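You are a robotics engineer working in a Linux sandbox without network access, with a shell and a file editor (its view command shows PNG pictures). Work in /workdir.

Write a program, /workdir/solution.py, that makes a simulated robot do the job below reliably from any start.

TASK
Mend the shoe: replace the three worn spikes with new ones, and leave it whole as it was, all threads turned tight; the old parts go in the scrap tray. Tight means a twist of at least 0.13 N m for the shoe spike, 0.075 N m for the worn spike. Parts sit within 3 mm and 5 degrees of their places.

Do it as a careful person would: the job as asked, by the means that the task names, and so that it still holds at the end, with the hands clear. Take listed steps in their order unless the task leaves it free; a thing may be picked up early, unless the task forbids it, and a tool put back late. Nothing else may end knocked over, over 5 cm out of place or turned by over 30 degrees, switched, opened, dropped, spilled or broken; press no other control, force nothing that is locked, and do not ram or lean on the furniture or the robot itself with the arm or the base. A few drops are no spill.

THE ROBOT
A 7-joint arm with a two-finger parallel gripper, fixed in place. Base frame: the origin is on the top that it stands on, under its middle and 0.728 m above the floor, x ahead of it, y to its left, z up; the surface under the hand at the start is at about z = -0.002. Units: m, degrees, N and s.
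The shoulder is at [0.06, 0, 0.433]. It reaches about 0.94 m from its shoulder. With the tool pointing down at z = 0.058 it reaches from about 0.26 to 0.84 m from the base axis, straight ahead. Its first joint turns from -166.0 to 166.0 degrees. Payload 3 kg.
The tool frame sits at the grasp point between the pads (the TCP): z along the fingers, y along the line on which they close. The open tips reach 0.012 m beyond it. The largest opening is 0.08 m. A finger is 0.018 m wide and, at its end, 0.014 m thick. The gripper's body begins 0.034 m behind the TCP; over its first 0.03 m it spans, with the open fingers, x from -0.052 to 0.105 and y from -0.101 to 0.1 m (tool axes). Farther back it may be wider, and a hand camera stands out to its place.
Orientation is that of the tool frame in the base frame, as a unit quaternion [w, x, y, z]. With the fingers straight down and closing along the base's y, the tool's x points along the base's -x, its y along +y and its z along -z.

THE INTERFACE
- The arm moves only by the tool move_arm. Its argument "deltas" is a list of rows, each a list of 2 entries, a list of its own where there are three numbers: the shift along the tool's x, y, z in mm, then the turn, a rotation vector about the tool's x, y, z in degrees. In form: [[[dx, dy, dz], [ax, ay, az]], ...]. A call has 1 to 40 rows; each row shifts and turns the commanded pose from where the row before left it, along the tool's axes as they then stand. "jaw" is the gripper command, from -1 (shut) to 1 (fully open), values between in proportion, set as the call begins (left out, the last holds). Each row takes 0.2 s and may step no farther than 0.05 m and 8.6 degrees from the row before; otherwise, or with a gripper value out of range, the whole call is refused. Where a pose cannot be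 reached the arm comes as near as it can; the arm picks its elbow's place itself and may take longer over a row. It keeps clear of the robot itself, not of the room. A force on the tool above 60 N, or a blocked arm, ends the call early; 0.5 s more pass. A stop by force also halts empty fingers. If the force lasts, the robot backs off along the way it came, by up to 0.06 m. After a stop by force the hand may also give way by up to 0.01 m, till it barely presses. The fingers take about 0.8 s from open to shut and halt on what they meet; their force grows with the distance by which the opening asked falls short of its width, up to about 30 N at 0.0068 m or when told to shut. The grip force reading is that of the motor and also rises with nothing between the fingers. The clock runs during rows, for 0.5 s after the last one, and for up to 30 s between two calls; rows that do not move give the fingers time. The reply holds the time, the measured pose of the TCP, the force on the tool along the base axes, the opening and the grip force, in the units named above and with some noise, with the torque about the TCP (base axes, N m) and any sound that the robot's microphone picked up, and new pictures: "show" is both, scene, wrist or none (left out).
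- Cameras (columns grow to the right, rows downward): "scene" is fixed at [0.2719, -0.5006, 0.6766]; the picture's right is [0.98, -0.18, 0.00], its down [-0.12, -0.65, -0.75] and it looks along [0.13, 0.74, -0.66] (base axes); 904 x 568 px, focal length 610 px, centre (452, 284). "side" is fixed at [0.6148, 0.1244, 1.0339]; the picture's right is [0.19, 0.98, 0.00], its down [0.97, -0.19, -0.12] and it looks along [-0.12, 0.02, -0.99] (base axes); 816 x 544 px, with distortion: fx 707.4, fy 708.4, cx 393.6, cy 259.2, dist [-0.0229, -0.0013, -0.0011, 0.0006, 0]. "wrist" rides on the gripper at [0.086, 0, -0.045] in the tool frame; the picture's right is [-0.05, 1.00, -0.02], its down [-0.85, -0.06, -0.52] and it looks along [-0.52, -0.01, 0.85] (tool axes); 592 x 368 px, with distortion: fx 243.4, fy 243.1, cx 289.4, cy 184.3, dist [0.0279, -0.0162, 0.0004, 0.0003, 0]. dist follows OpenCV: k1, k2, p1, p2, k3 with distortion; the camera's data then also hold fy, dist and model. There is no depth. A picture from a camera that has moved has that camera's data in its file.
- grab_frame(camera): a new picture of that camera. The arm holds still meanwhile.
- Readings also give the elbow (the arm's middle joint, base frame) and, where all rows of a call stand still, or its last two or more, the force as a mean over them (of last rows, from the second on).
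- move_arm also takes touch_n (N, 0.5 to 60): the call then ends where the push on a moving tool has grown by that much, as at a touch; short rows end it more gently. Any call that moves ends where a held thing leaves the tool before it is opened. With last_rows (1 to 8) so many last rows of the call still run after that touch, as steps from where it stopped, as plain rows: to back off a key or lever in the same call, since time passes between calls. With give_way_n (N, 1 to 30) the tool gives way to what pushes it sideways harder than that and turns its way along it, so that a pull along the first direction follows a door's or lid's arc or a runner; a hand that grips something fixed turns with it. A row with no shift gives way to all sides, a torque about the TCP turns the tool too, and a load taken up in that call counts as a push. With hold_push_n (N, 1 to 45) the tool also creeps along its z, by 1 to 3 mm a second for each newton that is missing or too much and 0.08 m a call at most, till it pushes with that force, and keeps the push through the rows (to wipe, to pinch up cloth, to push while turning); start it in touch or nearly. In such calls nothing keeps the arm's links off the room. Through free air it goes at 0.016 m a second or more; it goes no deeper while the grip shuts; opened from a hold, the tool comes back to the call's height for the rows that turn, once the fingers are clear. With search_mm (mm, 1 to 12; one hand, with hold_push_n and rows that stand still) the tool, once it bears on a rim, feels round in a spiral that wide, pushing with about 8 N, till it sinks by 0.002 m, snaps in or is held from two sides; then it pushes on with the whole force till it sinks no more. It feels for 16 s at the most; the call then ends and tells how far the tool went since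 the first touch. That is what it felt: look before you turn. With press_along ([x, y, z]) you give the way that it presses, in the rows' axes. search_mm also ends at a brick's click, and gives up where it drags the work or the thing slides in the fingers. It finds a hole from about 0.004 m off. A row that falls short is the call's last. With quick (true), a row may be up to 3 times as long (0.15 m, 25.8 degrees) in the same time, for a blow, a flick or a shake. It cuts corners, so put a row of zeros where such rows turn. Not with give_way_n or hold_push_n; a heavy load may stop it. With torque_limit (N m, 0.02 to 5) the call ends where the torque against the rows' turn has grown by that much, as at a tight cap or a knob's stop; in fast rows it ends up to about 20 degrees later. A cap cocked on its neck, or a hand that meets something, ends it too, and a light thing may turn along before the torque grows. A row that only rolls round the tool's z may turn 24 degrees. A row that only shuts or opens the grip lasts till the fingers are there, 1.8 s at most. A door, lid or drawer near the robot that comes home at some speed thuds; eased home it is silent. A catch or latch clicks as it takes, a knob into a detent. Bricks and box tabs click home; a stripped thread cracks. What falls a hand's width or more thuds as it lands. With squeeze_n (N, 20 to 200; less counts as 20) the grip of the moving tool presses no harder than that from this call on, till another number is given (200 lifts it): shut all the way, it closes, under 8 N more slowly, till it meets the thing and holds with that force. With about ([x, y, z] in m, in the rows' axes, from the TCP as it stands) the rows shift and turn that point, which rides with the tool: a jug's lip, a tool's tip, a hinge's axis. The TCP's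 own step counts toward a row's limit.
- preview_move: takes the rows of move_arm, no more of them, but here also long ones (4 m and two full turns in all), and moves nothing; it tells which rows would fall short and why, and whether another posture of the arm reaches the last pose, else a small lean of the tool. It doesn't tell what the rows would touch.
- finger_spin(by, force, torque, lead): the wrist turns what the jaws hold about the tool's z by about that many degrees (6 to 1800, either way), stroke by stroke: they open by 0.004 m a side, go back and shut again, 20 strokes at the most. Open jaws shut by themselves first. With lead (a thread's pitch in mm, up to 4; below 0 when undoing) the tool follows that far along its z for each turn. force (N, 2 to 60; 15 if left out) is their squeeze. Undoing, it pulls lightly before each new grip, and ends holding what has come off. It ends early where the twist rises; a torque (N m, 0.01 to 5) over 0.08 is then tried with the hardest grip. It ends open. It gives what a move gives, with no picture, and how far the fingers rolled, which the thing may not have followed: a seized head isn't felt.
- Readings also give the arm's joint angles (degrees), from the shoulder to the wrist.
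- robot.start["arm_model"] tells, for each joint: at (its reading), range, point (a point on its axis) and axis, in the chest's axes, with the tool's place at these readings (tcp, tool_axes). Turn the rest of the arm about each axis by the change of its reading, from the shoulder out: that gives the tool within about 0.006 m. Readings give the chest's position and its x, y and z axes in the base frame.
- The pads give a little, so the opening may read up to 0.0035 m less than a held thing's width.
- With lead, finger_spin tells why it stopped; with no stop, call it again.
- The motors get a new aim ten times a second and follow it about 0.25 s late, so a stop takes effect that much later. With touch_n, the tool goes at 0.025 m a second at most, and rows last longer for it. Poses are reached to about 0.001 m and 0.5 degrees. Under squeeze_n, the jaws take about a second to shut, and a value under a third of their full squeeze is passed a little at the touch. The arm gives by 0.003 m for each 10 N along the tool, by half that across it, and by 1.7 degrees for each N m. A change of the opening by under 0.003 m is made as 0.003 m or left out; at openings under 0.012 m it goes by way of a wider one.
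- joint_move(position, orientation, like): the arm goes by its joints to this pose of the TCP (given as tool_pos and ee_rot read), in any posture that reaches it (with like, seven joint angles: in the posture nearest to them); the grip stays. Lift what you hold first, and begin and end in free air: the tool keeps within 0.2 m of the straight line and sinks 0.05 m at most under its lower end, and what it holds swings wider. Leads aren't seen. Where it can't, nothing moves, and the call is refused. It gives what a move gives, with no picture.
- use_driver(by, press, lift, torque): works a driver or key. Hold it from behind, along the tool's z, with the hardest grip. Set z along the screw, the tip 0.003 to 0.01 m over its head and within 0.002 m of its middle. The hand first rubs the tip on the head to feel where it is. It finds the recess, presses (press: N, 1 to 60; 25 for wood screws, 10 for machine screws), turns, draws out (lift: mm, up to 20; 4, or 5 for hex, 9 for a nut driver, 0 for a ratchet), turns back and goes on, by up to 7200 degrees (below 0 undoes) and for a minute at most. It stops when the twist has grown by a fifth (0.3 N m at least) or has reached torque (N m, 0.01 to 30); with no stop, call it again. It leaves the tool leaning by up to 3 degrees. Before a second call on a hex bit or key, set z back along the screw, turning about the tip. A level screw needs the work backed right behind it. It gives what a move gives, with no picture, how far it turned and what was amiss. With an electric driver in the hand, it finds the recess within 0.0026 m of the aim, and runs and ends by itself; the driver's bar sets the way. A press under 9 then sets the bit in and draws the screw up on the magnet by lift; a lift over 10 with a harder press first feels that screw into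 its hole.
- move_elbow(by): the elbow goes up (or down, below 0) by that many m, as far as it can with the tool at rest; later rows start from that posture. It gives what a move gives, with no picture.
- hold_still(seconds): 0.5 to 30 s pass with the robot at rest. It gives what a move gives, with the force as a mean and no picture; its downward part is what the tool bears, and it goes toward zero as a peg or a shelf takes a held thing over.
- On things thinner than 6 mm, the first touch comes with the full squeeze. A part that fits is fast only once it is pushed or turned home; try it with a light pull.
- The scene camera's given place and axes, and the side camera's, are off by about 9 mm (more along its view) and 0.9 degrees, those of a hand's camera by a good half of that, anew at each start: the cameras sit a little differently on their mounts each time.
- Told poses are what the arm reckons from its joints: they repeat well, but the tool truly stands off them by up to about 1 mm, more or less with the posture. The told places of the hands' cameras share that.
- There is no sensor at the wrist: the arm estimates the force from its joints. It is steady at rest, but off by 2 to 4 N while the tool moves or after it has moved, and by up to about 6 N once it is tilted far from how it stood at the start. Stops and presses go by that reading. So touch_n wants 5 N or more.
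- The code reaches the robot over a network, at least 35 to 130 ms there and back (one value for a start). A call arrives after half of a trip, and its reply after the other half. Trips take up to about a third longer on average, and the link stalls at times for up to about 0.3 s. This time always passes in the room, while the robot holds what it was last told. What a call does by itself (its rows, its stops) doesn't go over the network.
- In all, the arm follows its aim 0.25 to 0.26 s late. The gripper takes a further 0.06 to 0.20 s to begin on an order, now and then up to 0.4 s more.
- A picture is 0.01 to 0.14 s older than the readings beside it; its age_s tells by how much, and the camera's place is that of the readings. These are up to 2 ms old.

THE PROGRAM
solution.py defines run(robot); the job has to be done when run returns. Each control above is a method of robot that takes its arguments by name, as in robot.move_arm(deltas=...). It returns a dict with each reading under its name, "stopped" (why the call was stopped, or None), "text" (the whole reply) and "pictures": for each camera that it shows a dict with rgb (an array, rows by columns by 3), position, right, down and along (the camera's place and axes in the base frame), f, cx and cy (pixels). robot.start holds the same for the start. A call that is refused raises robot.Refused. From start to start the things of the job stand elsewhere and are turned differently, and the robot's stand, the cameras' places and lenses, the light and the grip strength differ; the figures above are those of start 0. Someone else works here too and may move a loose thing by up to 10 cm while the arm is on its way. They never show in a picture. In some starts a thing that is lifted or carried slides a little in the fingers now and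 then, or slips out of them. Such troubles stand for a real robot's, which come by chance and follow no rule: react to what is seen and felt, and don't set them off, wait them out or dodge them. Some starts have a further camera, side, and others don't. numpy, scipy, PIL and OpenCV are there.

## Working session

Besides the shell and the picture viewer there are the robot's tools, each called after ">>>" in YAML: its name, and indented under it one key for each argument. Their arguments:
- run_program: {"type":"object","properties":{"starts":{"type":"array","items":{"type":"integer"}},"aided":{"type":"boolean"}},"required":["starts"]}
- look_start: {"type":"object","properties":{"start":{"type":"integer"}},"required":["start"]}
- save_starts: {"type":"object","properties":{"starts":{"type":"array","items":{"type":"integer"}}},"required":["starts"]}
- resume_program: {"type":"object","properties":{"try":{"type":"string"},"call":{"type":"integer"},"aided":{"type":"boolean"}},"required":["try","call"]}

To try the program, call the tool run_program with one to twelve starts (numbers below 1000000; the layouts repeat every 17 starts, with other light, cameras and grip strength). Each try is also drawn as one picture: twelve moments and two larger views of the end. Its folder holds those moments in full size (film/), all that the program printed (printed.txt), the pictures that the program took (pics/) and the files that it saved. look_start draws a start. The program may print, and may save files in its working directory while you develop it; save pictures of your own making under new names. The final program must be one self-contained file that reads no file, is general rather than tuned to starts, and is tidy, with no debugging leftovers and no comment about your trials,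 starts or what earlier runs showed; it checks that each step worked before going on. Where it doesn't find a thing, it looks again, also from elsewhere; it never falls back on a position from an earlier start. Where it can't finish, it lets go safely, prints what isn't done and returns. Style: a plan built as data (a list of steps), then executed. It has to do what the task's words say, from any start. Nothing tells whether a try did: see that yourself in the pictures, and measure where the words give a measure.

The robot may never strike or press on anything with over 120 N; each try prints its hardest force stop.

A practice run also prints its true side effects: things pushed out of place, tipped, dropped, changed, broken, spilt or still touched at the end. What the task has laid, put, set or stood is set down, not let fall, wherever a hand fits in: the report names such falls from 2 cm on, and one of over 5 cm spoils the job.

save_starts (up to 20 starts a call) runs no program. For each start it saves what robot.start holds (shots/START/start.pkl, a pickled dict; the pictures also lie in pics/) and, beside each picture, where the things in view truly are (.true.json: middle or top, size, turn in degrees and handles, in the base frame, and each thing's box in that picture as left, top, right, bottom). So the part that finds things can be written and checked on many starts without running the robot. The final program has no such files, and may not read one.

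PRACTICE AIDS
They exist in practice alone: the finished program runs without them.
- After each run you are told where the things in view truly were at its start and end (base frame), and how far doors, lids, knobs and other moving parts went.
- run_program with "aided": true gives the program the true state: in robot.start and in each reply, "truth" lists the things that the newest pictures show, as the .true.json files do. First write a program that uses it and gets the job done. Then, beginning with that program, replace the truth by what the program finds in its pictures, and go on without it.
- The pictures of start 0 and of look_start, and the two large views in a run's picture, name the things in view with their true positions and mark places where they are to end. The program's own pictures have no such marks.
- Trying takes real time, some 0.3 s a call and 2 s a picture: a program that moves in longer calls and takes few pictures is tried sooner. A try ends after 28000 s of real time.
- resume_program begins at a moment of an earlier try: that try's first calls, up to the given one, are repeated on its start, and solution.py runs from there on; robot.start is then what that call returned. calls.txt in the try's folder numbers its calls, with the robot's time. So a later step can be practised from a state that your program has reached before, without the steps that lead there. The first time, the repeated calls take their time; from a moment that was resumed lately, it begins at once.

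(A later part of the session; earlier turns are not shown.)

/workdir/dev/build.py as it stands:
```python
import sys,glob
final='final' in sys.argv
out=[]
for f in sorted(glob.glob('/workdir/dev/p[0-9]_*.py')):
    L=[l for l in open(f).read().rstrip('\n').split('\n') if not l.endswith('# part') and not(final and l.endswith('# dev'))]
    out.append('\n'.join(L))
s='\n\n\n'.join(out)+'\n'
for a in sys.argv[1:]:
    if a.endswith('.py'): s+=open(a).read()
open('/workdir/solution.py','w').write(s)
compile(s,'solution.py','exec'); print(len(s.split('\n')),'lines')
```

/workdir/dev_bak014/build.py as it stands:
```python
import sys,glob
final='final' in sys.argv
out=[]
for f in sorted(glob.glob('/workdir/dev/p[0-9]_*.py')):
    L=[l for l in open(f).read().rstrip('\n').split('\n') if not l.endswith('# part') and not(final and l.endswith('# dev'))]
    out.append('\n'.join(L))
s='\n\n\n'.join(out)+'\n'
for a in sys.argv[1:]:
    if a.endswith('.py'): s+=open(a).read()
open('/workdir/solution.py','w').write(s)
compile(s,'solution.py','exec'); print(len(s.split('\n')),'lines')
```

>>> run_program:
  starts: [7010,7027,7044,7061,7078,7095,7031,7048,7065,7018,7035,6015]
  aided: true

```text
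start 7010: the program ran to its end; ended at 1187 s after 560 calls; force stops 0; side effects: none; picture: runs/043_start7010/film.png
truly, at the start (base frame, m): shoe spike middle [0.199, 0.34, 0.141], turned -131.0 degrees; shoe spike middle [0.209, 0.396, 0.141], turned -131.0 degrees; shoe spike middle [0.073, 0.351, 0.0], turned -63.0 degrees; shoe spike middle [0.244, 0.433, 0.141], turned -131.0 degrees; shoe spike middle [0.034, 0.323, 0.0], turned -144.0 degrees; shoe spike middle [0.179, 0.266, 0.0], turned -146.0 degrees; shoe spike middle [0.369, 0.497, 0.141], turned -131.0 degrees; worn spike middle [0.331, 0.529, 0.141], turned -131.0 degrees; worn spike middle [0.253, 0.357, 0.141], turned -131.0 degrees; worn spike middle [0.285, 0.398, 0.141], turned -131.0 degrees; spike scrap top [0.414, 0.636, -0.004], turned -140.0 degrees
truly, at the end (base frame, m): shoe spike middle [0.199, 0.34, 0.141], turned -130.0 degrees; shoe spike middle [0.209, 0.396, 0.141], turned -130.0 degrees; shoe spike middle [0.253, 0.357, 0.141], turned 49.0 degrees; shoe spike middle [0.244, 0.433, 0.141], turned -130.0 degrees; shoe spike middle [0.331, 0.529, 0.141], turned 127.0 degrees; shoe spike middle [0.285, 0.398, 0.141], turned -80.0 degrees; shoe spike middle [0.369, 0.497, 0.141], turned -130.0 degrees; worn spike middle [0.415, 0.636, 0.004], turned 22.0 degrees; worn spike middle [0.399, 0.662, 0.004], turned -64.0 degrees; worn spike middle [0.44, 0.652, 0.004], turned -156.0 degrees; spike scrap top [0.415, 0.636, -0.004], turned -140.0 degrees; scrap tray middle [0.415, 0.636, 0.004], turned -140.0 degrees
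The shoe is mended.
clock 1187 cpu 243 real 2145 pics 84

start 7027: the program ran to its end; ended at 1174 s after 555 calls; force stops 0; side effects: none; picture: runs/043_start7027/film.png
truly, at the start (base frame, m): shoe spike middle [0.199, 0.34, 0.141], turned -131.0 degrees; shoe spike middle [0.209, 0.396, 0.141], turned -131.0 degrees; shoe spike middle [0.073, 0.351, 0.0], turned -63.0 degrees; shoe spike middle [0.244, 0.433, 0.141], turned -131.0 degrees; shoe spike middle [0.034, 0.323, 0.0], turned -144.0 degrees; shoe spike middle [0.179, 0.266, 0.0], turned -146.0 degrees; shoe spike middle [0.369, 0.497, 0.141], turned -131.0 degrees; worn spike middle [0.331, 0.529, 0.141], turned -131.0 degrees; worn spike middle [0.253, 0.357, 0.141], turned -131.0 degrees; worn spike middle [0.285, 0.398, 0.141], turned -131.0 degrees; spike scrap top [0.414, 0.636, -0.004], turned -140.0 degrees; spike block middle [0.13, 0.182, 0.0], turned 19.0 degrees
truly, at the end (base frame, m): shoe spike middle [0.199, 0.34, 0.141], turned -131.0 degrees; shoe spike middle [0.209, 0.396, 0.141], turned -130.0 degrees; shoe spike middle [0.285, 0.398, 0.141], turned 41.0 degrees; shoe spike middle [0.244, 0.433, 0.141], turned -131.0 degrees; shoe spike middle [0.331, 0.529, 0.141], turned 124.0 degrees; shoe spike middle [0.253, 0.357, 0.141], turned -87.0 degrees; shoe spike middle [0.369, 0.497, 0.141], turned -129.0 degrees; worn spike middle [0.38, 0.648, 0.004], turned 22.0 degrees; worn spike middle [0.416, 0.637, 0.004], turned -179.0 degrees; worn spike middle [0.44, 0.652, 0.004], turned 39.0 degrees; spike scrap top [0.415, 0.637, -0.004], turned -140.0 degrees; scrap tray middle [0.415, 0.637, 0.004], turned -140.0 degrees
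The shoe is mended.
clock 1174 cpu 266 real 1966 pics 84

start 7044: the program ran to its end; ended at 1211 s after 559 calls; force stops 0; side effects: none; picture: runs/043_start7044/film.png
truly, at the start (base frame, m): shoe spike middle [0.199, 0.34, 0.141], turned -131.0 degrees; shoe spike middle [0.209, 0.396, 0.141], turned -131.0 degrees; shoe spike middle [0.073, 0.351, 0.0], turned -63.0 degrees; shoe spike middle [0.244, 0.433, 0.141], turned -131.0 degrees; shoe spike middle [0.034, 0.323, 0.0], turned -144.0 degrees; shoe spike middle [0.179, 0.266, 0.0], turned -146.0 degrees; shoe spike middle [0.369, 0.497, 0.141], turned -131.0 degrees; worn spike middle [0.331, 0.529, 0.141], turned -131.0 degrees; worn spike middle [0.253, 0.357, 0.141], turned -131.0 degrees; worn spike middle [0.285, 0.398, 0.141], turned -131.0 degrees; spike scrap top [0.414, 0.636, -0.004], turned -140.0 degrees; spike block middle [0.13, 0.182, 0.0], turned 19.0 degrees
truly, at the end (base frame, m): shoe spike middle [0.199, 0.34, 0.141], turned -131.0 degrees; shoe spike middle [0.209, 0.396, 0.141], turned -130.0 degrees; shoe spike middle [0.285, 0.398, 0.141], turned 48.0 degrees; shoe spike middle [0.244, 0.433, 0.141], turned -131.0 degrees; shoe spike middle [0.331, 0.529, 0.141], turned 126.0 degrees; shoe spike middle [0.253, 0.357, 0.141], turned -78.0 degrees; shoe spike middle [0.369, 0.497, 0.141], turned -131.0 degrees; worn spike middle [0.414, 0.638, 0.004], turned 37.0 degrees; worn spike middle [0.44, 0.652, 0.004], turned -157.0 degrees; worn spike middle [0.399, 0.663, 0.004], turned -63.0 degrees; spike scrap top [0.415, 0.637, -0.004], turned -140.0 degrees; scrap tray middle [0.415, 0.637, 0.004], turned -140.0 degrees
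The shoe is mended.
clock 1210 cpu 248 real 2210 pics 84

start 7061: the program ran to its end; ended at 1186 s after 557 calls; force stops 0; side effects: none; picture: runs/043_start7061/film.png
truly, at the start (base frame, m): shoe spike middle [0.199, 0.34, 0.141], turned -131.0 degrees; shoe spike middle [0.209, 0.396, 0.141], turned -131.0 degrees; shoe spike middle [0.073, 0.351, 0.0], turned -63.0 degrees; shoe spike middle [0.244, 0.433, 0.141], turned -131.0 degrees; shoe spike middle [0.034, 0.323, 0.0], turned -144.0 degrees; shoe spike middle [0.179, 0.266, 0.0], turned -146.0 degrees; shoe spike middle [0.369, 0.497, 0.141], turned -131.0 degrees; worn spike middle [0.331, 0.529, 0.141], turned -131.0 degrees; worn spike middle [0.253, 0.357, 0.141], turned -131.0 degrees; worn spike middle [0.285, 0.398, 0.141], turned -131.0 degrees; spike scrap top [0.414, 0.636, -0.004], turned -140.0 degrees; spike block middle [0.13, 0.182, 0.0], turned 19.0 degrees
truly, at the end (base frame, m): shoe spike middle [0.199, 0.34, 0.141], turned -131.0 degrees; shoe spike middle [0.209, 0.396, 0.141], turned -130.0 degrees; shoe spike middle [0.285, 0.398, 0.141], turned 38.0 degrees; shoe spike middle [0.244, 0.433, 0.141], turned -129.0 degrees; shoe spike middle [0.331, 0.529, 0.141], turned 125.0 degrees; shoe spike middle [0.253, 0.357, 0.141], turned -78.0 degrees; shoe spike middle [0.369, 0.497, 0.141], turned -131.0 degrees; worn spike middle [0.385, 0.625, 0.004], turned 23.0 degrees; worn spike middle [0.441, 0.653, 0.004], turned -169.0 degrees; worn spike middle [0.401, 0.663, 0.004], turned -61.0 degrees; spike scrap top [0.415, 0.637, -0.004], turned -140.0 degrees; spike block middle [0.13, 0.182, 0.0], turned 19.0 degrees
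The shoe is mended.
clock 1186 cpu 250 real 2151 pics 84

start 7078: the program ran to its end; ended at 1407 s after 792 calls; force stops 0; side effects: none; picture: runs/043_start7078/film.png
truly, at the start (base frame, m): shoe spike middle [0.199, 0.34, 0.141], turned -131.0 degrees; shoe spike middle [0.209, 0.396, 0.141], turned -131.0 degrees; shoe spike middle [0.073, 0.351, 0.0], turned -63.0 degrees; shoe spike middle [0.244, 0.433, 0.141], turned -131.0 degrees; shoe spike middle [0.034, 0.323, 0.0], turned -144.0 degrees; shoe spike middle [0.179, 0.266, 0.0], turned -146.0 degrees; shoe spike middle [0.369, 0.497, 0.141], turned -131.0 degrees; worn spike middle [0.331, 0.529, 0.141], turned -131.0 degrees; worn spike middle [0.253, 0.357, 0.141], turned -131.0 degrees; worn spike middle [0.285, 0.398, 0.141], turned -131.0 degrees; spike scrap top [0.414, 0.636, -0.004], turned -140.0 degrees; spike block middle [0.13, 0.182, 0.0], turned 19.0 degrees
truly, at the end (base frame, m): shoe spike middle [0.199, 0.34, 0.141], turned -131.0 degrees; shoe spike middle [0.209, 0.396, 0.141], turned -131.0 degrees; shoe spike middle [0.253, 0.357, 0.141], turned 49.0 degrees; shoe spike middle [0.244, 0.433, 0.141], turned -131.0 degrees; shoe spike middle [0.331, 0.529, 0.141], turned 128.0 degrees; shoe spike middle [0.285, 0.398, 0.141], turned -79.0 degrees; shoe spike middle [0.369, 0.497, 0.141], turned -130.0 degrees; worn spike middle [0.415, 0.637, 0.004], turned 22.0 degrees; worn spike middle [0.4, 0.664, 0.004], turned -65.0 degrees; worn spike middle [0.44, 0.652, 0.004], turned -156.0 degrees; spike scrap top [0.415, 0.637, -0.004], turned -140.0 degrees; scrap tray middle [0.415, 0.637, 0.004], turned -140.0 degrees
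The shoe is mended.
clock 1407 cpu 339 real 2446 pics 96

start 7095: the program ran to its end; ended at 1212 s after 563 calls; force stops 0; side effects: none; picture: runs/043_start7095/film.png
truly, at the start (base frame, m): shoe spike middle [0.199, 0.34, 0.141], turned -131.0 degrees; shoe spike middle [0.209, 0.396, 0.141], turned -131.0 degrees; shoe spike middle [0.073, 0.351, 0.0], turned -63.0 degrees; shoe spike middle [0.244, 0.433, 0.141], turned -131.0 degrees; shoe spike middle [0.034, 0.323, 0.0], turned -144.0 degrees; shoe spike middle [0.179, 0.266, 0.0], turned -146.0 degrees; shoe spike middle [0.369, 0.497, 0.141], turned -131.0 degrees; worn spike middle [0.331, 0.529, 0.141], turned -131.0 degrees; worn spike middle [0.253, 0.357, 0.141], turned -131.0 degrees; worn spike middle [0.285, 0.398, 0.141], turned -131.0 degrees; spike scrap top [0.414, 0.636, -0.004], turned -140.0 degrees
truly, at the end (base frame, m): shoe spike middle [0.199, 0.34, 0.141], turned -131.0 degrees; shoe spike middle [0.209, 0.396, 0.141], turned -131.0 degrees; shoe spike middle [0.253, 0.357, 0.141], turned 51.0 degrees; shoe spike middle [0.244, 0.433, 0.141], turned -131.0 degrees; shoe spike middle [0.331, 0.529, 0.141], turned 125.0 degrees; shoe spike middle [0.285, 0.398, 0.141], turned -79.0 degrees; shoe spike middle [0.369, 0.497, 0.141], turned -131.0 degrees; worn spike middle [0.415, 0.637, 0.004], turned 37.0 degrees; worn spike middle [0.4, 0.662, 0.004], turned -64.0 degrees; worn spike middle [0.44, 0.651, 0.004], turned -156.0 degrees; spike scrap top [0.414, 0.636, -0.004], turned -140.0 degrees; spike block middle [0.13, 0.182, 0.0], turned 19.0 degrees; scrap tray middle [0.414, 0.636, 0.004], turned -140.0 degrees
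The shoe is mended.
clock 1212 cpu 279 real 2233 pics 85

start 7031: the program ran to its end; ended at 1422 s after 690 calls; force stops 0; side effects: none; picture: runs/043_start7031/film.png
truly, at the start (base frame, m): shoe spike middle [0.349, 0.218, 0.136], turned -95.0 degrees; shoe spike middle [0.325, 0.267, 0.136], turned -95.0 degrees; shoe spike middle [0.541, 0.427, 0.001], turned -55.0 degrees; shoe spike middle [0.332, 0.316, 0.136], turned -95.0 degrees; shoe spike middle [0.487, 0.028, 0.001], turned -57.0 degrees; shoe spike middle [0.272, 0.215, 0.001], turned 168.0 degrees; shoe spike middle [0.392, 0.435, 0.136], turned -95.0 degrees; worn spike middle [0.345, 0.439, 0.136], turned -95.0 degrees; worn spike middle [0.383, 0.311, 0.136], turned -95.0 degrees; worn spike middle [0.381, 0.262, 0.136], turned -95.0 degrees; spike scrap top [0.419, 0.599, -0.002], turned -75.0 degrees
truly, at the end (base frame, m): shoe spike middle [0.349, 0.218, 0.136], turned -95.0 degrees; shoe spike middle [0.325, 0.267, 0.136], turned -95.0 degrees; shoe spike middle [0.345, 0.439, 0.136], turned 59.0 degrees; shoe spike middle [0.332, 0.316, 0.136], turned -95.0 degrees; shoe spike middle [0.381, 0.262, 0.136], turned 88.0 degrees; shoe spike middle [0.383, 0.311, 0.136], turned -51.0 degrees; shoe spike middle [0.392, 0.435, 0.136], turned -95.0 degrees; worn spike middle [0.419, 0.601, 0.005], turned -23.0 degrees; worn spike middle [0.434, 0.576, 0.005], turned -24.0 degrees; worn spike middle [0.42, 0.629, 0.005], turned -26.0 degrees; spike scrap top [0.42, 0.601, -0.002], turned -75.0 degrees; succulent middle [0.525, 0.291, 0.05], turned -116.0 degrees; scrap tray middle [0.42, 0.601, 0.005], turned -75.0 degrees
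The shoe is mended.
clock 1422 cpu 278 real 2480 pics 106

start 7048: the program ran to its end; ended at 1216 s after 564 calls; force stops 0; side effects: none; picture: runs/043_start7048/film.png
truly, at the start (base frame, m): shoe spike middle [0.349, 0.219, 0.136], turned -95.0 degrees; shoe spike middle [0.325, 0.267, 0.136], turned -95.0 degrees; shoe spike middle [0.54, 0.427, 0.001], turned -55.0 degrees; shoe spike middle [0.332, 0.316, 0.136], turned -95.0 degrees; shoe spike middle [0.487, 0.028, 0.001], turned -57.0 degrees; shoe spike middle [0.272, 0.215, 0.001], turned 168.0 degrees; shoe spike middle [0.392, 0.435, 0.136], turned -95.0 degrees; worn spike middle [0.344, 0.439, 0.136], turned -95.0 degrees; worn spike middle [0.383, 0.312, 0.136], turned -95.0 degrees; worn spike middle [0.381, 0.262, 0.136], turned -95.0 degrees; spike scrap top [0.419, 0.6, -0.002], turned -75.0 degrees; spike block middle [0.338, 0.035, 0.001], turned 38.0 degrees
truly, at the end (base frame, m): shoe spike middle [0.349, 0.219, 0.136], turned -94.0 degrees; shoe spike middle [0.325, 0.267, 0.136], turned -95.0 degrees; shoe spike middle [0.344, 0.439, 0.136], turned 34.0 degrees; shoe spike middle [0.332, 0.316, 0.136], turned -94.0 degrees; shoe spike middle [0.383, 0.312, 0.136], turned 63.0 degrees; shoe spike middle [0.381, 0.262, 0.136], turned -54.0 degrees; shoe spike middle [0.392, 0.435, 0.136], turned -94.0 degrees; worn spike middle [0.42, 0.602, 0.005], turned -20.0 degrees; worn spike middle [0.433, 0.576, 0.005], turned -23.0 degrees; worn spike middle [0.405, 0.626, 0.005], turned -7.0 degrees; spike scrap top [0.419, 0.6, -0.002], turned -74.0 degrees; scrap tray middle [0.419, 0.6, 0.005], turned -74.0 degrees
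The shoe is mended.
clock 1216 cpu 244 real 2225 pics 85

start 7065: the program ran to its end; ended at 1319 s after 632 calls; force stops 0; side effects: none; picture: runs/043_start7065/film.png
truly, at the start (base frame, m): shoe spike middle [0.349, 0.219, 0.136], turned -95.0 degrees; shoe spike middle [0.325, 0.267, 0.136], turned -95.0 degrees; shoe spike middle [0.54, 0.427, 0.001], turned -55.0 degrees; shoe spike middle [0.332, 0.316, 0.136], turned -95.0 degrees; shoe spike middle [0.487, 0.028, 0.001], turned -57.0 degrees; shoe spike middle [0.272, 0.215, 0.001], turned 168.0 degrees; shoe spike middle [0.392, 0.435, 0.136], turned -95.0 degrees; worn spike middle [0.344, 0.439, 0.136], turned -95.0 degrees; worn spike middle [0.383, 0.312, 0.136], turned -95.0 degrees; worn spike middle [0.381, 0.262, 0.136], turned -95.0 degrees; spike scrap top [0.419, 0.6, -0.002], turned -75.0 degrees
truly, at the end (base frame, m): shoe spike middle [0.349, 0.219, 0.136], turned -94.0 degrees; shoe spike middle [0.325, 0.267, 0.136], turned -94.0 degrees; shoe spike middle [0.344, 0.439, 0.136], turned 58.0 degrees; shoe spike middle [0.332, 0.316, 0.136], turned -94.0 degrees; shoe spike middle [0.381, 0.262, 0.136], turned 83.0 degrees; shoe spike middle [0.383, 0.312, 0.136], turned -27.0 degrees; shoe spike middle [0.392, 0.435, 0.136], turned -94.0 degrees; worn spike middle [0.42, 0.6, 0.005], turned -22.0 degrees; worn spike middle [0.405, 0.625, 0.005], turned -32.0 degrees; worn spike middle [0.434, 0.576, 0.005], turned -13.0 degrees; spike scrap top [0.419, 0.6, -0.002], turned -75.0 degrees; spike block middle [0.338, 0.035, 0.001], turned 38.0 degrees; scrap tray middle [0.419, 0.6, 0.005], turned -75.0 degrees
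The shoe is mended.
clock 1319 cpu 286 real 2276 pics 98

start 7018: the program ran to its end; ended at 1400 s after 766 calls; force stops 0; side effects: none; picture: runs/043_start7018/film.png
truly, at the start (base frame, m): shoe spike middle [0.243, 0.699, 0.004], turned -81.0 degrees; shoe spike middle [0.24, 0.388, 0.132], turned -134.0 degrees; shoe spike middle [0.278, 0.35, 0.132], turned -134.0 degrees; shoe spike middle [0.274, 0.42, 0.132], turned -134.0 degrees; shoe spike middle [0.171, 0.309, 0.004], turned -179.0 degrees; shoe spike middle [0.289, 0.272, 0.004], turned 39.0 degrees; shoe spike middle [0.391, 0.472, 0.132], turned -134.0 degrees; worn spike middle [0.228, 0.338, 0.132], turned -134.0 degrees; worn spike middle [0.358, 0.503, 0.132], turned -134.0 degrees; worn spike middle [0.31, 0.386, 0.132], turned -134.0 degrees; spike scrap top [0.5, 0.627, 0.001], turned -134.0 degrees
truly, at the end (base frame, m): shoe spike middle [0.358, 0.503, 0.132], turned 32.0 degrees; shoe spike middle [0.24, 0.388, 0.132], turned -133.0 degrees; shoe spike middle [0.278, 0.35, 0.133], turned -133.0 degrees; shoe spike middle [0.274, 0.42, 0.132], turned -134.0 degrees; shoe spike middle [0.31, 0.386, 0.132], turned 43.0 degrees; shoe spike middle [0.228, 0.338, 0.132], turned 162.0 degrees; shoe spike middle [0.391, 0.472, 0.132], turned -134.0 degrees; worn spike middle [0.515, 0.604, 0.007], turned 1.0 degrees; worn spike middle [0.529, 0.643, 0.008], turned 135.0 degrees; worn spike middle [0.477, 0.642, 0.007], turned -158.0 degrees; spike scrap top [0.502, 0.628, 0.001], turned -134.0 degrees; scrap tray middle [0.502, 0.628, 0.007], turned -134.0 degrees
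The shoe is mended.
clock 1400 cpu 288 real 2409 pics 122

start 7035: the program ran to its end; ended at 1194 s after 603 calls; force stops 0; side effects: none; picture: runs/043_start7035/film.png
truly, at the start (base frame, m): shoe spike middle [0.243, 0.699, 0.004], turned -81.0 degrees; shoe spike middle [0.24, 0.388, 0.132], turned -134.0 degrees; shoe spike middle [0.278, 0.35, 0.132], turned -134.0 degrees; shoe spike middle [0.274, 0.42, 0.132], turned -134.0 degrees; shoe spike middle [0.171, 0.309, 0.004], turned -179.0 degrees; shoe spike middle [0.289, 0.272, 0.004], turned 39.0 degrees; shoe spike middle [0.391, 0.472, 0.132], turned -134.0 degrees; worn spike middle [0.228, 0.338, 0.132], turned -134.0 degrees; worn spike middle [0.358, 0.503, 0.132], turned -134.0 degrees; worn spike middle [0.31, 0.386, 0.132], turned -134.0 degrees; spike scrap top [0.5, 0.627, 0.001], turned -134.0 degrees; spike block middle [0.114, 0.22, 0.003], turned -80.0 degrees
truly, at the end (base frame, m): shoe spike middle [0.358, 0.503, 0.132], turned 32.0 degrees; shoe spike middle [0.24, 0.388, 0.133], turned -133.0 degrees; shoe spike middle [0.278, 0.35, 0.132], turned -133.0 degrees; shoe spike middle [0.274, 0.42, 0.132], turned -134.0 degrees; shoe spike middle [0.31, 0.386, 0.133], turned 154.0 degrees; shoe spike middle [0.228, 0.338, 0.133], turned 138.0 degrees; shoe spike middle [0.391, 0.472, 0.132], turned -133.0 degrees; worn spike middle [0.478, 0.615, 0.007], turned -92.0 degrees; worn spike middle [0.501, 0.629, 0.007], turned 63.0 degrees; worn spike middle [0.515, 0.604, 0.007], turned -162.0 degrees; spike scrap top [0.501, 0.628, 0.001], turned -134.0 degrees; scrap tray middle [0.501, 0.628, 0.007], turned -134.0 degrees
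The shoe is mended.
clock 1194 cpu 258 real 2038 pics 94

start 6015: the program ran to its end; ended at 1274 s after 622 calls; force stops 0; side effects: none; picture: runs/043_start6015/film.png
truly, at the start (base frame, m): shoe spike middle [0.243, 0.699, 0.004], turned -81.0 degrees; shoe spike middle [0.24, 0.388, 0.132], turned -134.0 degrees; shoe spike middle [0.278, 0.35, 0.132], turned -134.0 degrees; shoe spike middle [0.274, 0.42, 0.132], turned -134.0 degrees; shoe spike middle [0.171, 0.309, 0.004], turned -179.0 degrees; shoe spike middle [0.289, 0.272, 0.004], turned 39.0 degrees; shoe spike middle [0.391, 0.472, 0.132], turned -134.0 degrees; worn spike middle [0.228, 0.338, 0.132], turned -134.0 degrees; worn spike middle [0.358, 0.503, 0.132], turned -134.0 degrees; worn spike middle [0.31, 0.386, 0.132], turned -134.0 degrees; spike scrap top [0.5, 0.627, 0.001], turned -134.0 degrees
truly, at the end (base frame, m): shoe spike middle [0.31, 0.386, 0.133], turned 31.0 degrees; shoe spike middle [0.24, 0.388, 0.132], turned -133.0 degrees; shoe spike middle [0.278, 0.35, 0.132], turned -134.0 degrees; shoe spike middle [0.274, 0.42, 0.133], turned -133.0 degrees; shoe spike middle [0.228, 0.338, 0.132], turned 13.0 degrees; shoe spike middle [0.358, 0.503, 0.132], turned 137.0 degrees; shoe spike middle [0.391, 0.472, 0.133], turned -133.0 degrees; worn spike middle [0.515, 0.602, 0.007], turned 173.0 degrees; worn spike middle [0.476, 0.613, 0.007], turned -72.0 degrees; worn spike middle [0.501, 0.627, 0.007], turned 140.0 degrees; spike scrap top [0.5, 0.627, 0.001], turned -134.0 degrees; spike block middle [0.114, 0.22, 0.003], turned -80.0 degrees
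The shoe is mended.
clock 1274 cpu 291 real 2230 pics 96
```

```bash
cd /workdir/dev && cp final_v4.py ../solution.py && for d in ../runs/043_*; do echo "== $d  noway: $(grep -c 'no way' $d/log.txt)"; grep TROUBLE $d/log.txt | cut -c1-150; done
```

```text
== ../runs/043_start6015  noway: 2
 950.6  263 TROUBLE start new spike 3 in its thread the arm did not get to its place (out of reach)
== ../runs/043_start7010  noway: 3
== ../runs/043_start7018  noway: 0
 576.9  174 TROUBLE start new spike 2 in its thread the spike slipped out of the fingers
== ../runs/043_start7027  noway: 4
== ../runs/043_start7031  noway: 0
 869.5  183 TROUBLE start new spike 3 in its thread the new spike is not where it was expected
== ../runs/043_start7035  noway: 0
== ../runs/043_start7044  noway: 2
== ../runs/043_start7048  noway: 2
== ../runs/043_start7061  noway: 1
== ../runs/043_start7065  noway: 6
 907.6  238 TROUBLE start new spike 3 in its thread the spike slipped out of the fingers
== ../runs/043_start7078  noway: 7
 853.6  189 TROUBLE start new spike 3 in its thread the arm did not get to its place (out of reach)
 917.2  223 TROUBLE start new spike 3 in its thread the arm did not get to its place (out of reach)
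 992.0  268 TROUBLE start new spike 3 in its thread the arm did not get to its place (out of reach)
== ../runs/043_start7095  noway: 4
```

```bash
cd /workdir/runs && grep -B7 TROUBLE 043_start7078/log.txt | cut -c1-260; echo; grep -B7 TROUBLE 043_start6015/log.txt | cut -c1-260; echo; grep -B8 TROUBLE 043_start7065/log.txt | cut -c1-230; echo; grep -B5 TROUBLE 043_start7018/log.txt | cut -c1-230
```

```text
 828.0  177    . move_arm {'deltas': 1, 'jaw': 1.0} [0.1921, 0.265, 0.228] [-98.  19.  -0.] 0.0794 [0.3, 2.3, -0.7] -0.09 [66, -16, -6, 173, 40, 28, 58]
 834.9  183    . move_arm {'deltas': 1, 'jaw': -0.18} [0.1921, 0.265, 0.2279] [-98.  19.  -0.] 0.0333 [0.3, 2.2, -0.7] -0.1 [66, -16, -6, 173, 40, 28, 58]
 834.9  187   ranked 70.4 [0.1793 0.2644 0.0095] [ 25. -10.   0.] room 0.0012
 843.7  189    . joint_move {'position': [0.19, 0.31, 0.2], 'orientation': [0.0, 0.71, -0.7, 0.0], 'like': [67.19, -3.71, -0.0, 166.9, 0.01, 16.81, -23.64]} [0.1921, 0.3135, 0.2027] [24.  0.  0.] 0.0333 [1.9, 0.9, 0.0] -0.02 [69, -4, -2, 167, 0, 17, -23]
 848.4  189    . move_arm {'deltas': 5, 'touch_n': 12} [0.1648, 0.2502, 0.1289] [ 24. -10.   0.] 0.0333 [1.4, 1.1, -0.3] 0.06 [10, 34, 61, 173, 53, -32, -77]
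 851.5  189    ! move_arm {'deltas': 4, 'touch_n': 12} [0.1745, 0.2606, 0.0696] [ 25. -10.   0.] 0.0333 [0.0, 0.5, 0.4] -0.05 [49, 36, 13, 169, 4, -33, -35] out of reach, approached as far as the arm can: row 3 (row 3: joint 6 at its end (1 is at the shoulder)
 853.6  189    . move_arm {'deltas': 7} [0.1656, 0.2498, 0.1287] [ 24. -10.   0.] 0.0333 [1.0, 0.7, -0.5] -0.23 [13, 31, 58, 174, 47, -30, -71]
 853.6  189 TROUBLE start new spike 3 in its thread the arm did not get to its place (out of reach)
--
 887.2  215   ranked 115.0 [0.1793 0.2612 0.0086] [25. -5.  0.] room 0.0012
 887.2  221   no way [ 0.2871 65.4474  0.0086 25.3912 -5.      0.    ] False
 887.2  221   ranked 145.3 [0.1793 0.2645 0.0089] [ 25. -10.   0.] room 0.0012
 907.3  223    . joint_move {'position': [0.19, 0.31, 0.2], 'orientation': [0.0, 0.71, -0.7, 0.0], 'like': [67.21, -3.71, -0.0, 166.9, 0.01, 16.81, -23.64]} [0.1918, 0.3134, 0.2029] [23. -0.  0.] 0.0329 [0.9, 1.2, -0.2] -0.18 [64, -4, 4, 167, 1, 17, -24]
 912.1  223    . move_arm {'deltas': 5, 'touch_n': 12} [0.166, 0.2502, 0.1288] [ 24. -10.   0.] 0.0329 [1.2, 1.5, 0.0] -0.1 [10, 35, 61, 172, 53, -32, -78]
 915.0  223    ! move_arm {'deltas': 4, 'touch_n': 12} [0.1748, 0.2603, 0.0708] [ 25. -10.   0.] 0.0329 [0.2, 1.6, -0.2] -0.08 [55, 35, 6, 169, -3, -32, -28] out of reach, approached as far as the arm can: row 3 (row 3: joint 6 at its end (1 is at the shoulder
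 917.2  223    . move_arm {'deltas': 6} [0.1666, 0.2501, 0.1286] [ 24. -10.  -0.] 0.0329 [1.1, 1.1, -1.1] -0.25 [13, 31, 58, 174, 48, -30, -73]
 917.2  223 TROUBLE start new spike 3 in its thread the arm did not get to its place (out of reach)
--
 950.8  261   ranked 220.2 [0.1801 0.2585 0.0087] [31.  0.  0.] room 0.0019
 950.8  266   no way [ 0.285  65.0874  0.0087 30.7538  0.      0.    ] False
 950.8  266   ranked 245.3 [0.1793 0.2647 0.0087] [ 25. -10.   0.] room 0.0012
 982.2  268    . joint_move {'position': [0.19, 0.31, 0.2], 'orientation': [0.0, 0.71, -0.7, 0.0], 'like': [67.21, -3.71, -0.0, 166.9, 0.01, 16.81, -23.64]} [0.1915, 0.3135, 0.2029] [23.  0.  0.] 0.0325 [0.7, 1.0, 0.8] -0.16 [64, -4, 4, 167, 1, 17, -24]
 987.1  268    . move_arm {'deltas': 5, 'touch_n': 12} [0.1659, 0.2509, 0.1293] [ 24. -10.  -0.] 0.0325 [0.2, 2.2, -0.6] -0.13 [11, 34, 60, 173, 52, -32, -76]
 990.1  268    ! move_arm {'deltas': 4, 'touch_n': 12} [0.1746, 0.2598, 0.0695] [ 25. -10.   0.] 0.0325 [0.4, 1.1, 1.0] -0.13 [51, 36, 10, 169, 0, -33, -33] out of reach, approached as far as the arm can: row 3 (row 3: joint 6 at its end (1 is at the shoulder)
 992.0  268    . move_arm {'deltas': 7} [0.1663, 0.2517, 0.1296] [ 24. -10.  -0.] 0.0325 [1.6, 0.9, -0.5] -0.07 [14, 30, 57, 174, 47, -30, -70]
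 992.0  268 TROUBLE start new spike 3 in its thread the arm did not get to its place (out of reach)

 935.0  263 see 0.972 off [-4.5  1.2  2.7] in line [ 0.   0.7 -0.1] axis [-0.4031  0.0058 -0.9151]
 935.0  263 TRUE match shoe spike [0.169, 0.334, 0.034] est-true [-4.4  1.5  1.9] tilt 1 yaw 174.0 0.022
 935.0  263 TRUE held shoe spike [0.169, 0.334, 0.034] est-true [ 0.2  0.9 -0.8] tilt 1 yaw 174.0 0.022
 935.0  263   ranked 3.8 [0.0814 0.4749 0.0152] [ 25. -20.   0.] room 0.025
 941.1  263    . move_arm {'deltas': 3, 'touch_n': 12} [0.1618, 0.3842, 0.0621] [-70. -25.  -0.] 0.0199 [-0.1, -0.6, -0.4] 0.09 [104, 46, -4, 131, 104, -23, -8]
 947.2  263    ! move_arm {'deltas': 6, 'touch_n': 12} [0.1631, 0.3829, 0.2007] [-70.  -1.   0.] 0.0199 [-0.3, -0.1, -1.7] -0.05 [61, 25, 19, 124, 163, -33, -93] out of reach, approached as far as the arm can: row 6 (row 6: joint 5, 6 at its end (1 is at the s
 950.6  263    . move_arm {'deltas': 14} [0.1618, 0.3849, 0.0615] [-70. -25.   0.] 0.0199 [0.0, 0.3, -0.2] 0.13 [116, 50, -18, 125, 132, -16, -33]
 950.6  263 TROUBLE start new spike 3 in its thread the arm did not get to its place (out of reach)

 897.2  238 TRUE match shoe spike [0.272, 0.215, 0.001] est-true [-1.3  1.4  1.7] tilt 0 yaw 168.0 0.023
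 899.8  238    . move_arm {'deltas': 1, 'touch_n': 12} [0.2697, 0.2131, 0.0273] [ 15. -25.   0.] 0.031 [0.8, 1.0, -0.7] 0.0 [-65, -55, 139, 156, 155, 49, -124]
 901.0  238    . move_arm {'deltas': 1, 'touch_n': 12} [0.2689, 0.2136, 0.0119] [ 14. -25.  -0.] 0.031 [1.1, 1.4, -0.3] -0.04 [-65, -58, 142, 154, 158, 50, -124]
 901.8  238    . move_arm {'deltas': 1} [0.2699, 0.2132, 0.0131] [ 15. -25.  -0.] 0.031 [1.2, 1.8, -0.4] -0.13 [-65, -58, 141, 154, 157, 50, -124]
 902.6  238    . move_arm {'deltas': 1} [0.2695, 0.2138, 0.0124] [ 15. -25.  -0.] 0.031 [1.0, 0.6, -0.6] 0.04 [-65, -58, 142, 154, 158, 50, -124]
 903.5  238    . move_arm {'deltas': 1, 'jaw': -1} [0.2695, 0.2139, 0.0124] [ 15. -25.  -0.] 0.0211 [1.0, 0.8, -0.7] 0.04 [-65, -58, 142, 154, 158, 50, -124]
 905.0  238    ! move_arm {'deltas': 2, 'touch_n': 12} [0.2691, 0.2135, 0.0367] [ 15. -25.  -0.] 0.0 [1.2, 0.9, 0.1] -0.02 [-63, -54, 138, 157, 154, 48, -124] stopped in row 2: the held thing left the tool; the commanded pose is n
 907.6  238    . hold_still {'seconds': 2} [0.2691, 0.2134, 0.0365] [ 15. -25.  -0.] 0.0 [1.2, 1.0, 0.1] -0.03 [-63, -54, 138, 157, 155, 48, -124]
 907.6  238 TROUBLE start new spike 3 in its thread the spike slipped out of the fingers

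 568.8  174    . move_arm {'deltas': 7, 'touch_n': 12} [0.2884, 0.2706, 0.2079] [35.  0.  0.] 0.02 [-2.0, -2.0, 0.7] -0.04 [88, -4, -40, 164, -7, 19, -30]
 571.2  174    . joint_move {'position': [0.53, 0.37, 0.21], 'orientation': [0.0, -0.53, 0.85, 0.0], 'like': [38.82, 27.01, -0.0, 117.06, -0.0, 35.92, -25.11]} [0.526, 0.3741, 0.2074] [25. -0.  0.] 0.02 [0.3, -1.7, 0.9] 0.04 [38, 
 572.5  174    . move_arm {'deltas': 3} [0.5242, 0.375, 0.2076] [ 25. -20.  -0.] 0.02 [0.5, -1.0, 0.5] 0.04 [24, 25, 16, 129, 16, 9, -42]
 574.4  174    ! move_arm {'deltas': 7} [0.5262, 0.3727, 0.0454] [ 25. -20.  -0.] 0.0 [-1.0, -2.0, 1.1] 0.14 [24, 51, 15, 119, 12, -6, -45] stopped in row 7: the held thing left the tool; the commanded pose is now the measured one
 576.9  174    . hold_still {'seconds': 2} [0.5263, 0.3727, 0.0454] [ 25. -20.   0.] 0.0 [0.0, -1.5, 1.7] 0.16 [23, 51, 15, 119, 12, -6, -45]
 576.9  174 TROUBLE start new spike 2 in its thread the spike slipped out of the fingers
```

```bash
cd /workdir/dev && python build.py final && cp ../solution.py final_v5.py && awk 'length>120' ../solution.py; grep -nE '[^.]log\(|DEV|truth|pickle' ../solution.py; diff final_v4.py final_v5.py; md5sum ../solution.py
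```

```text
1636 lines
499c499
< PEDESTAL = (-0.2, 0.15), (-0.22, 0.22), (0.102,)
---
> PEDESTAL = (-0.2, 0.15), (-0.218, 0.218), (0.102,)
653c653
< # The hand as boxes (x, y and z range in the tool frame): body, rear housing, camera, its stalk, flange.
---
> # The hand as boxes (x, y and z range in the tool frame): body, rear housing, camera, its stalk, flange (two).
655c655
<                  [(-0.052, 0.0), (-0.02, 0.02), (-0.095, -0.05)],
---
>                  [(-0.052, 0.0), (-0.016, 0.016), (-0.08, -0.042)],
658c658,659
<                  [(-0.04, 0.04), (-0.095, 0.04), (-0.15, -0.1)]])
---
>                  [(-0.04, 0.04), (-0.095, 0.025), (-0.15, -0.1)],
>                  [(-0.028, 0.028), (0.0, 0.04), (-0.15, -0.1)]])
879,880c880,884
<     def ranked(self, choices, obstacles, gap, least=LEAST_ROOM):
<         """Of (cost, pose) choices yield the possible poses, best first; a millimetre of missing room costs 1."""
---
>     def ranked(self, choices, obstacles, gap, above, least=LEAST_ROOM):
>         """Of (cost, pose) choices yield the poses that can be taken from so far above, best first.
> 
>         A millimetre of missing room costs 1.
>         """
890a895,896
>                 if least < room < AMPLE_ROOM:
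>                     room = min(room, *(self.hand_clearance(pose.raised(z), obstacles, gap) for z in (above / 2, above)))
907c913,914
<         for pose in (pose for start, end in zip(stops, stops[1:]) for pose in line(start, end)):
---
>         step = np.clip(1.5 * abs(room), 0.004, 0.025)
>         for pose in (pose for start, end in zip(stops, stops[1:]) for pose in line(start, end, step)):
918c925
<         detours = np.vstack([0 * UP, circle(0.05, count=8), circle(0.11, count=12)])
---
>         detours = np.vstack([0 * UP, circle(0.02, count=8), circle(0.05, count=8), circle(0.11, count=12)])
929c936,937
<         return 0.7 * self.clearance(pose, self.room.solid, self.gap) - 0.001
---
>         room = self.clearance(pose, self.room.solid, self.gap)
>         return room - 0.3 * abs(room)
1069c1077
<         pose = self.visit(self.ranked(choices, obstacles, gap), above)
---
>         pose = self.visit(self.ranked(choices, obstacles, gap, above), above)
1476c1484
<             grasp = self.arm.visit(self.arm.ranked(choices, obstacles, gap, least), HOVER)
---
>             grasp = self.arm.visit(self.arm.ranked(choices, obstacles, gap, HOVER, least), HOVER)
ce58d283ccaba4dfd6a11920a7efe10f  ../solution.py
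```

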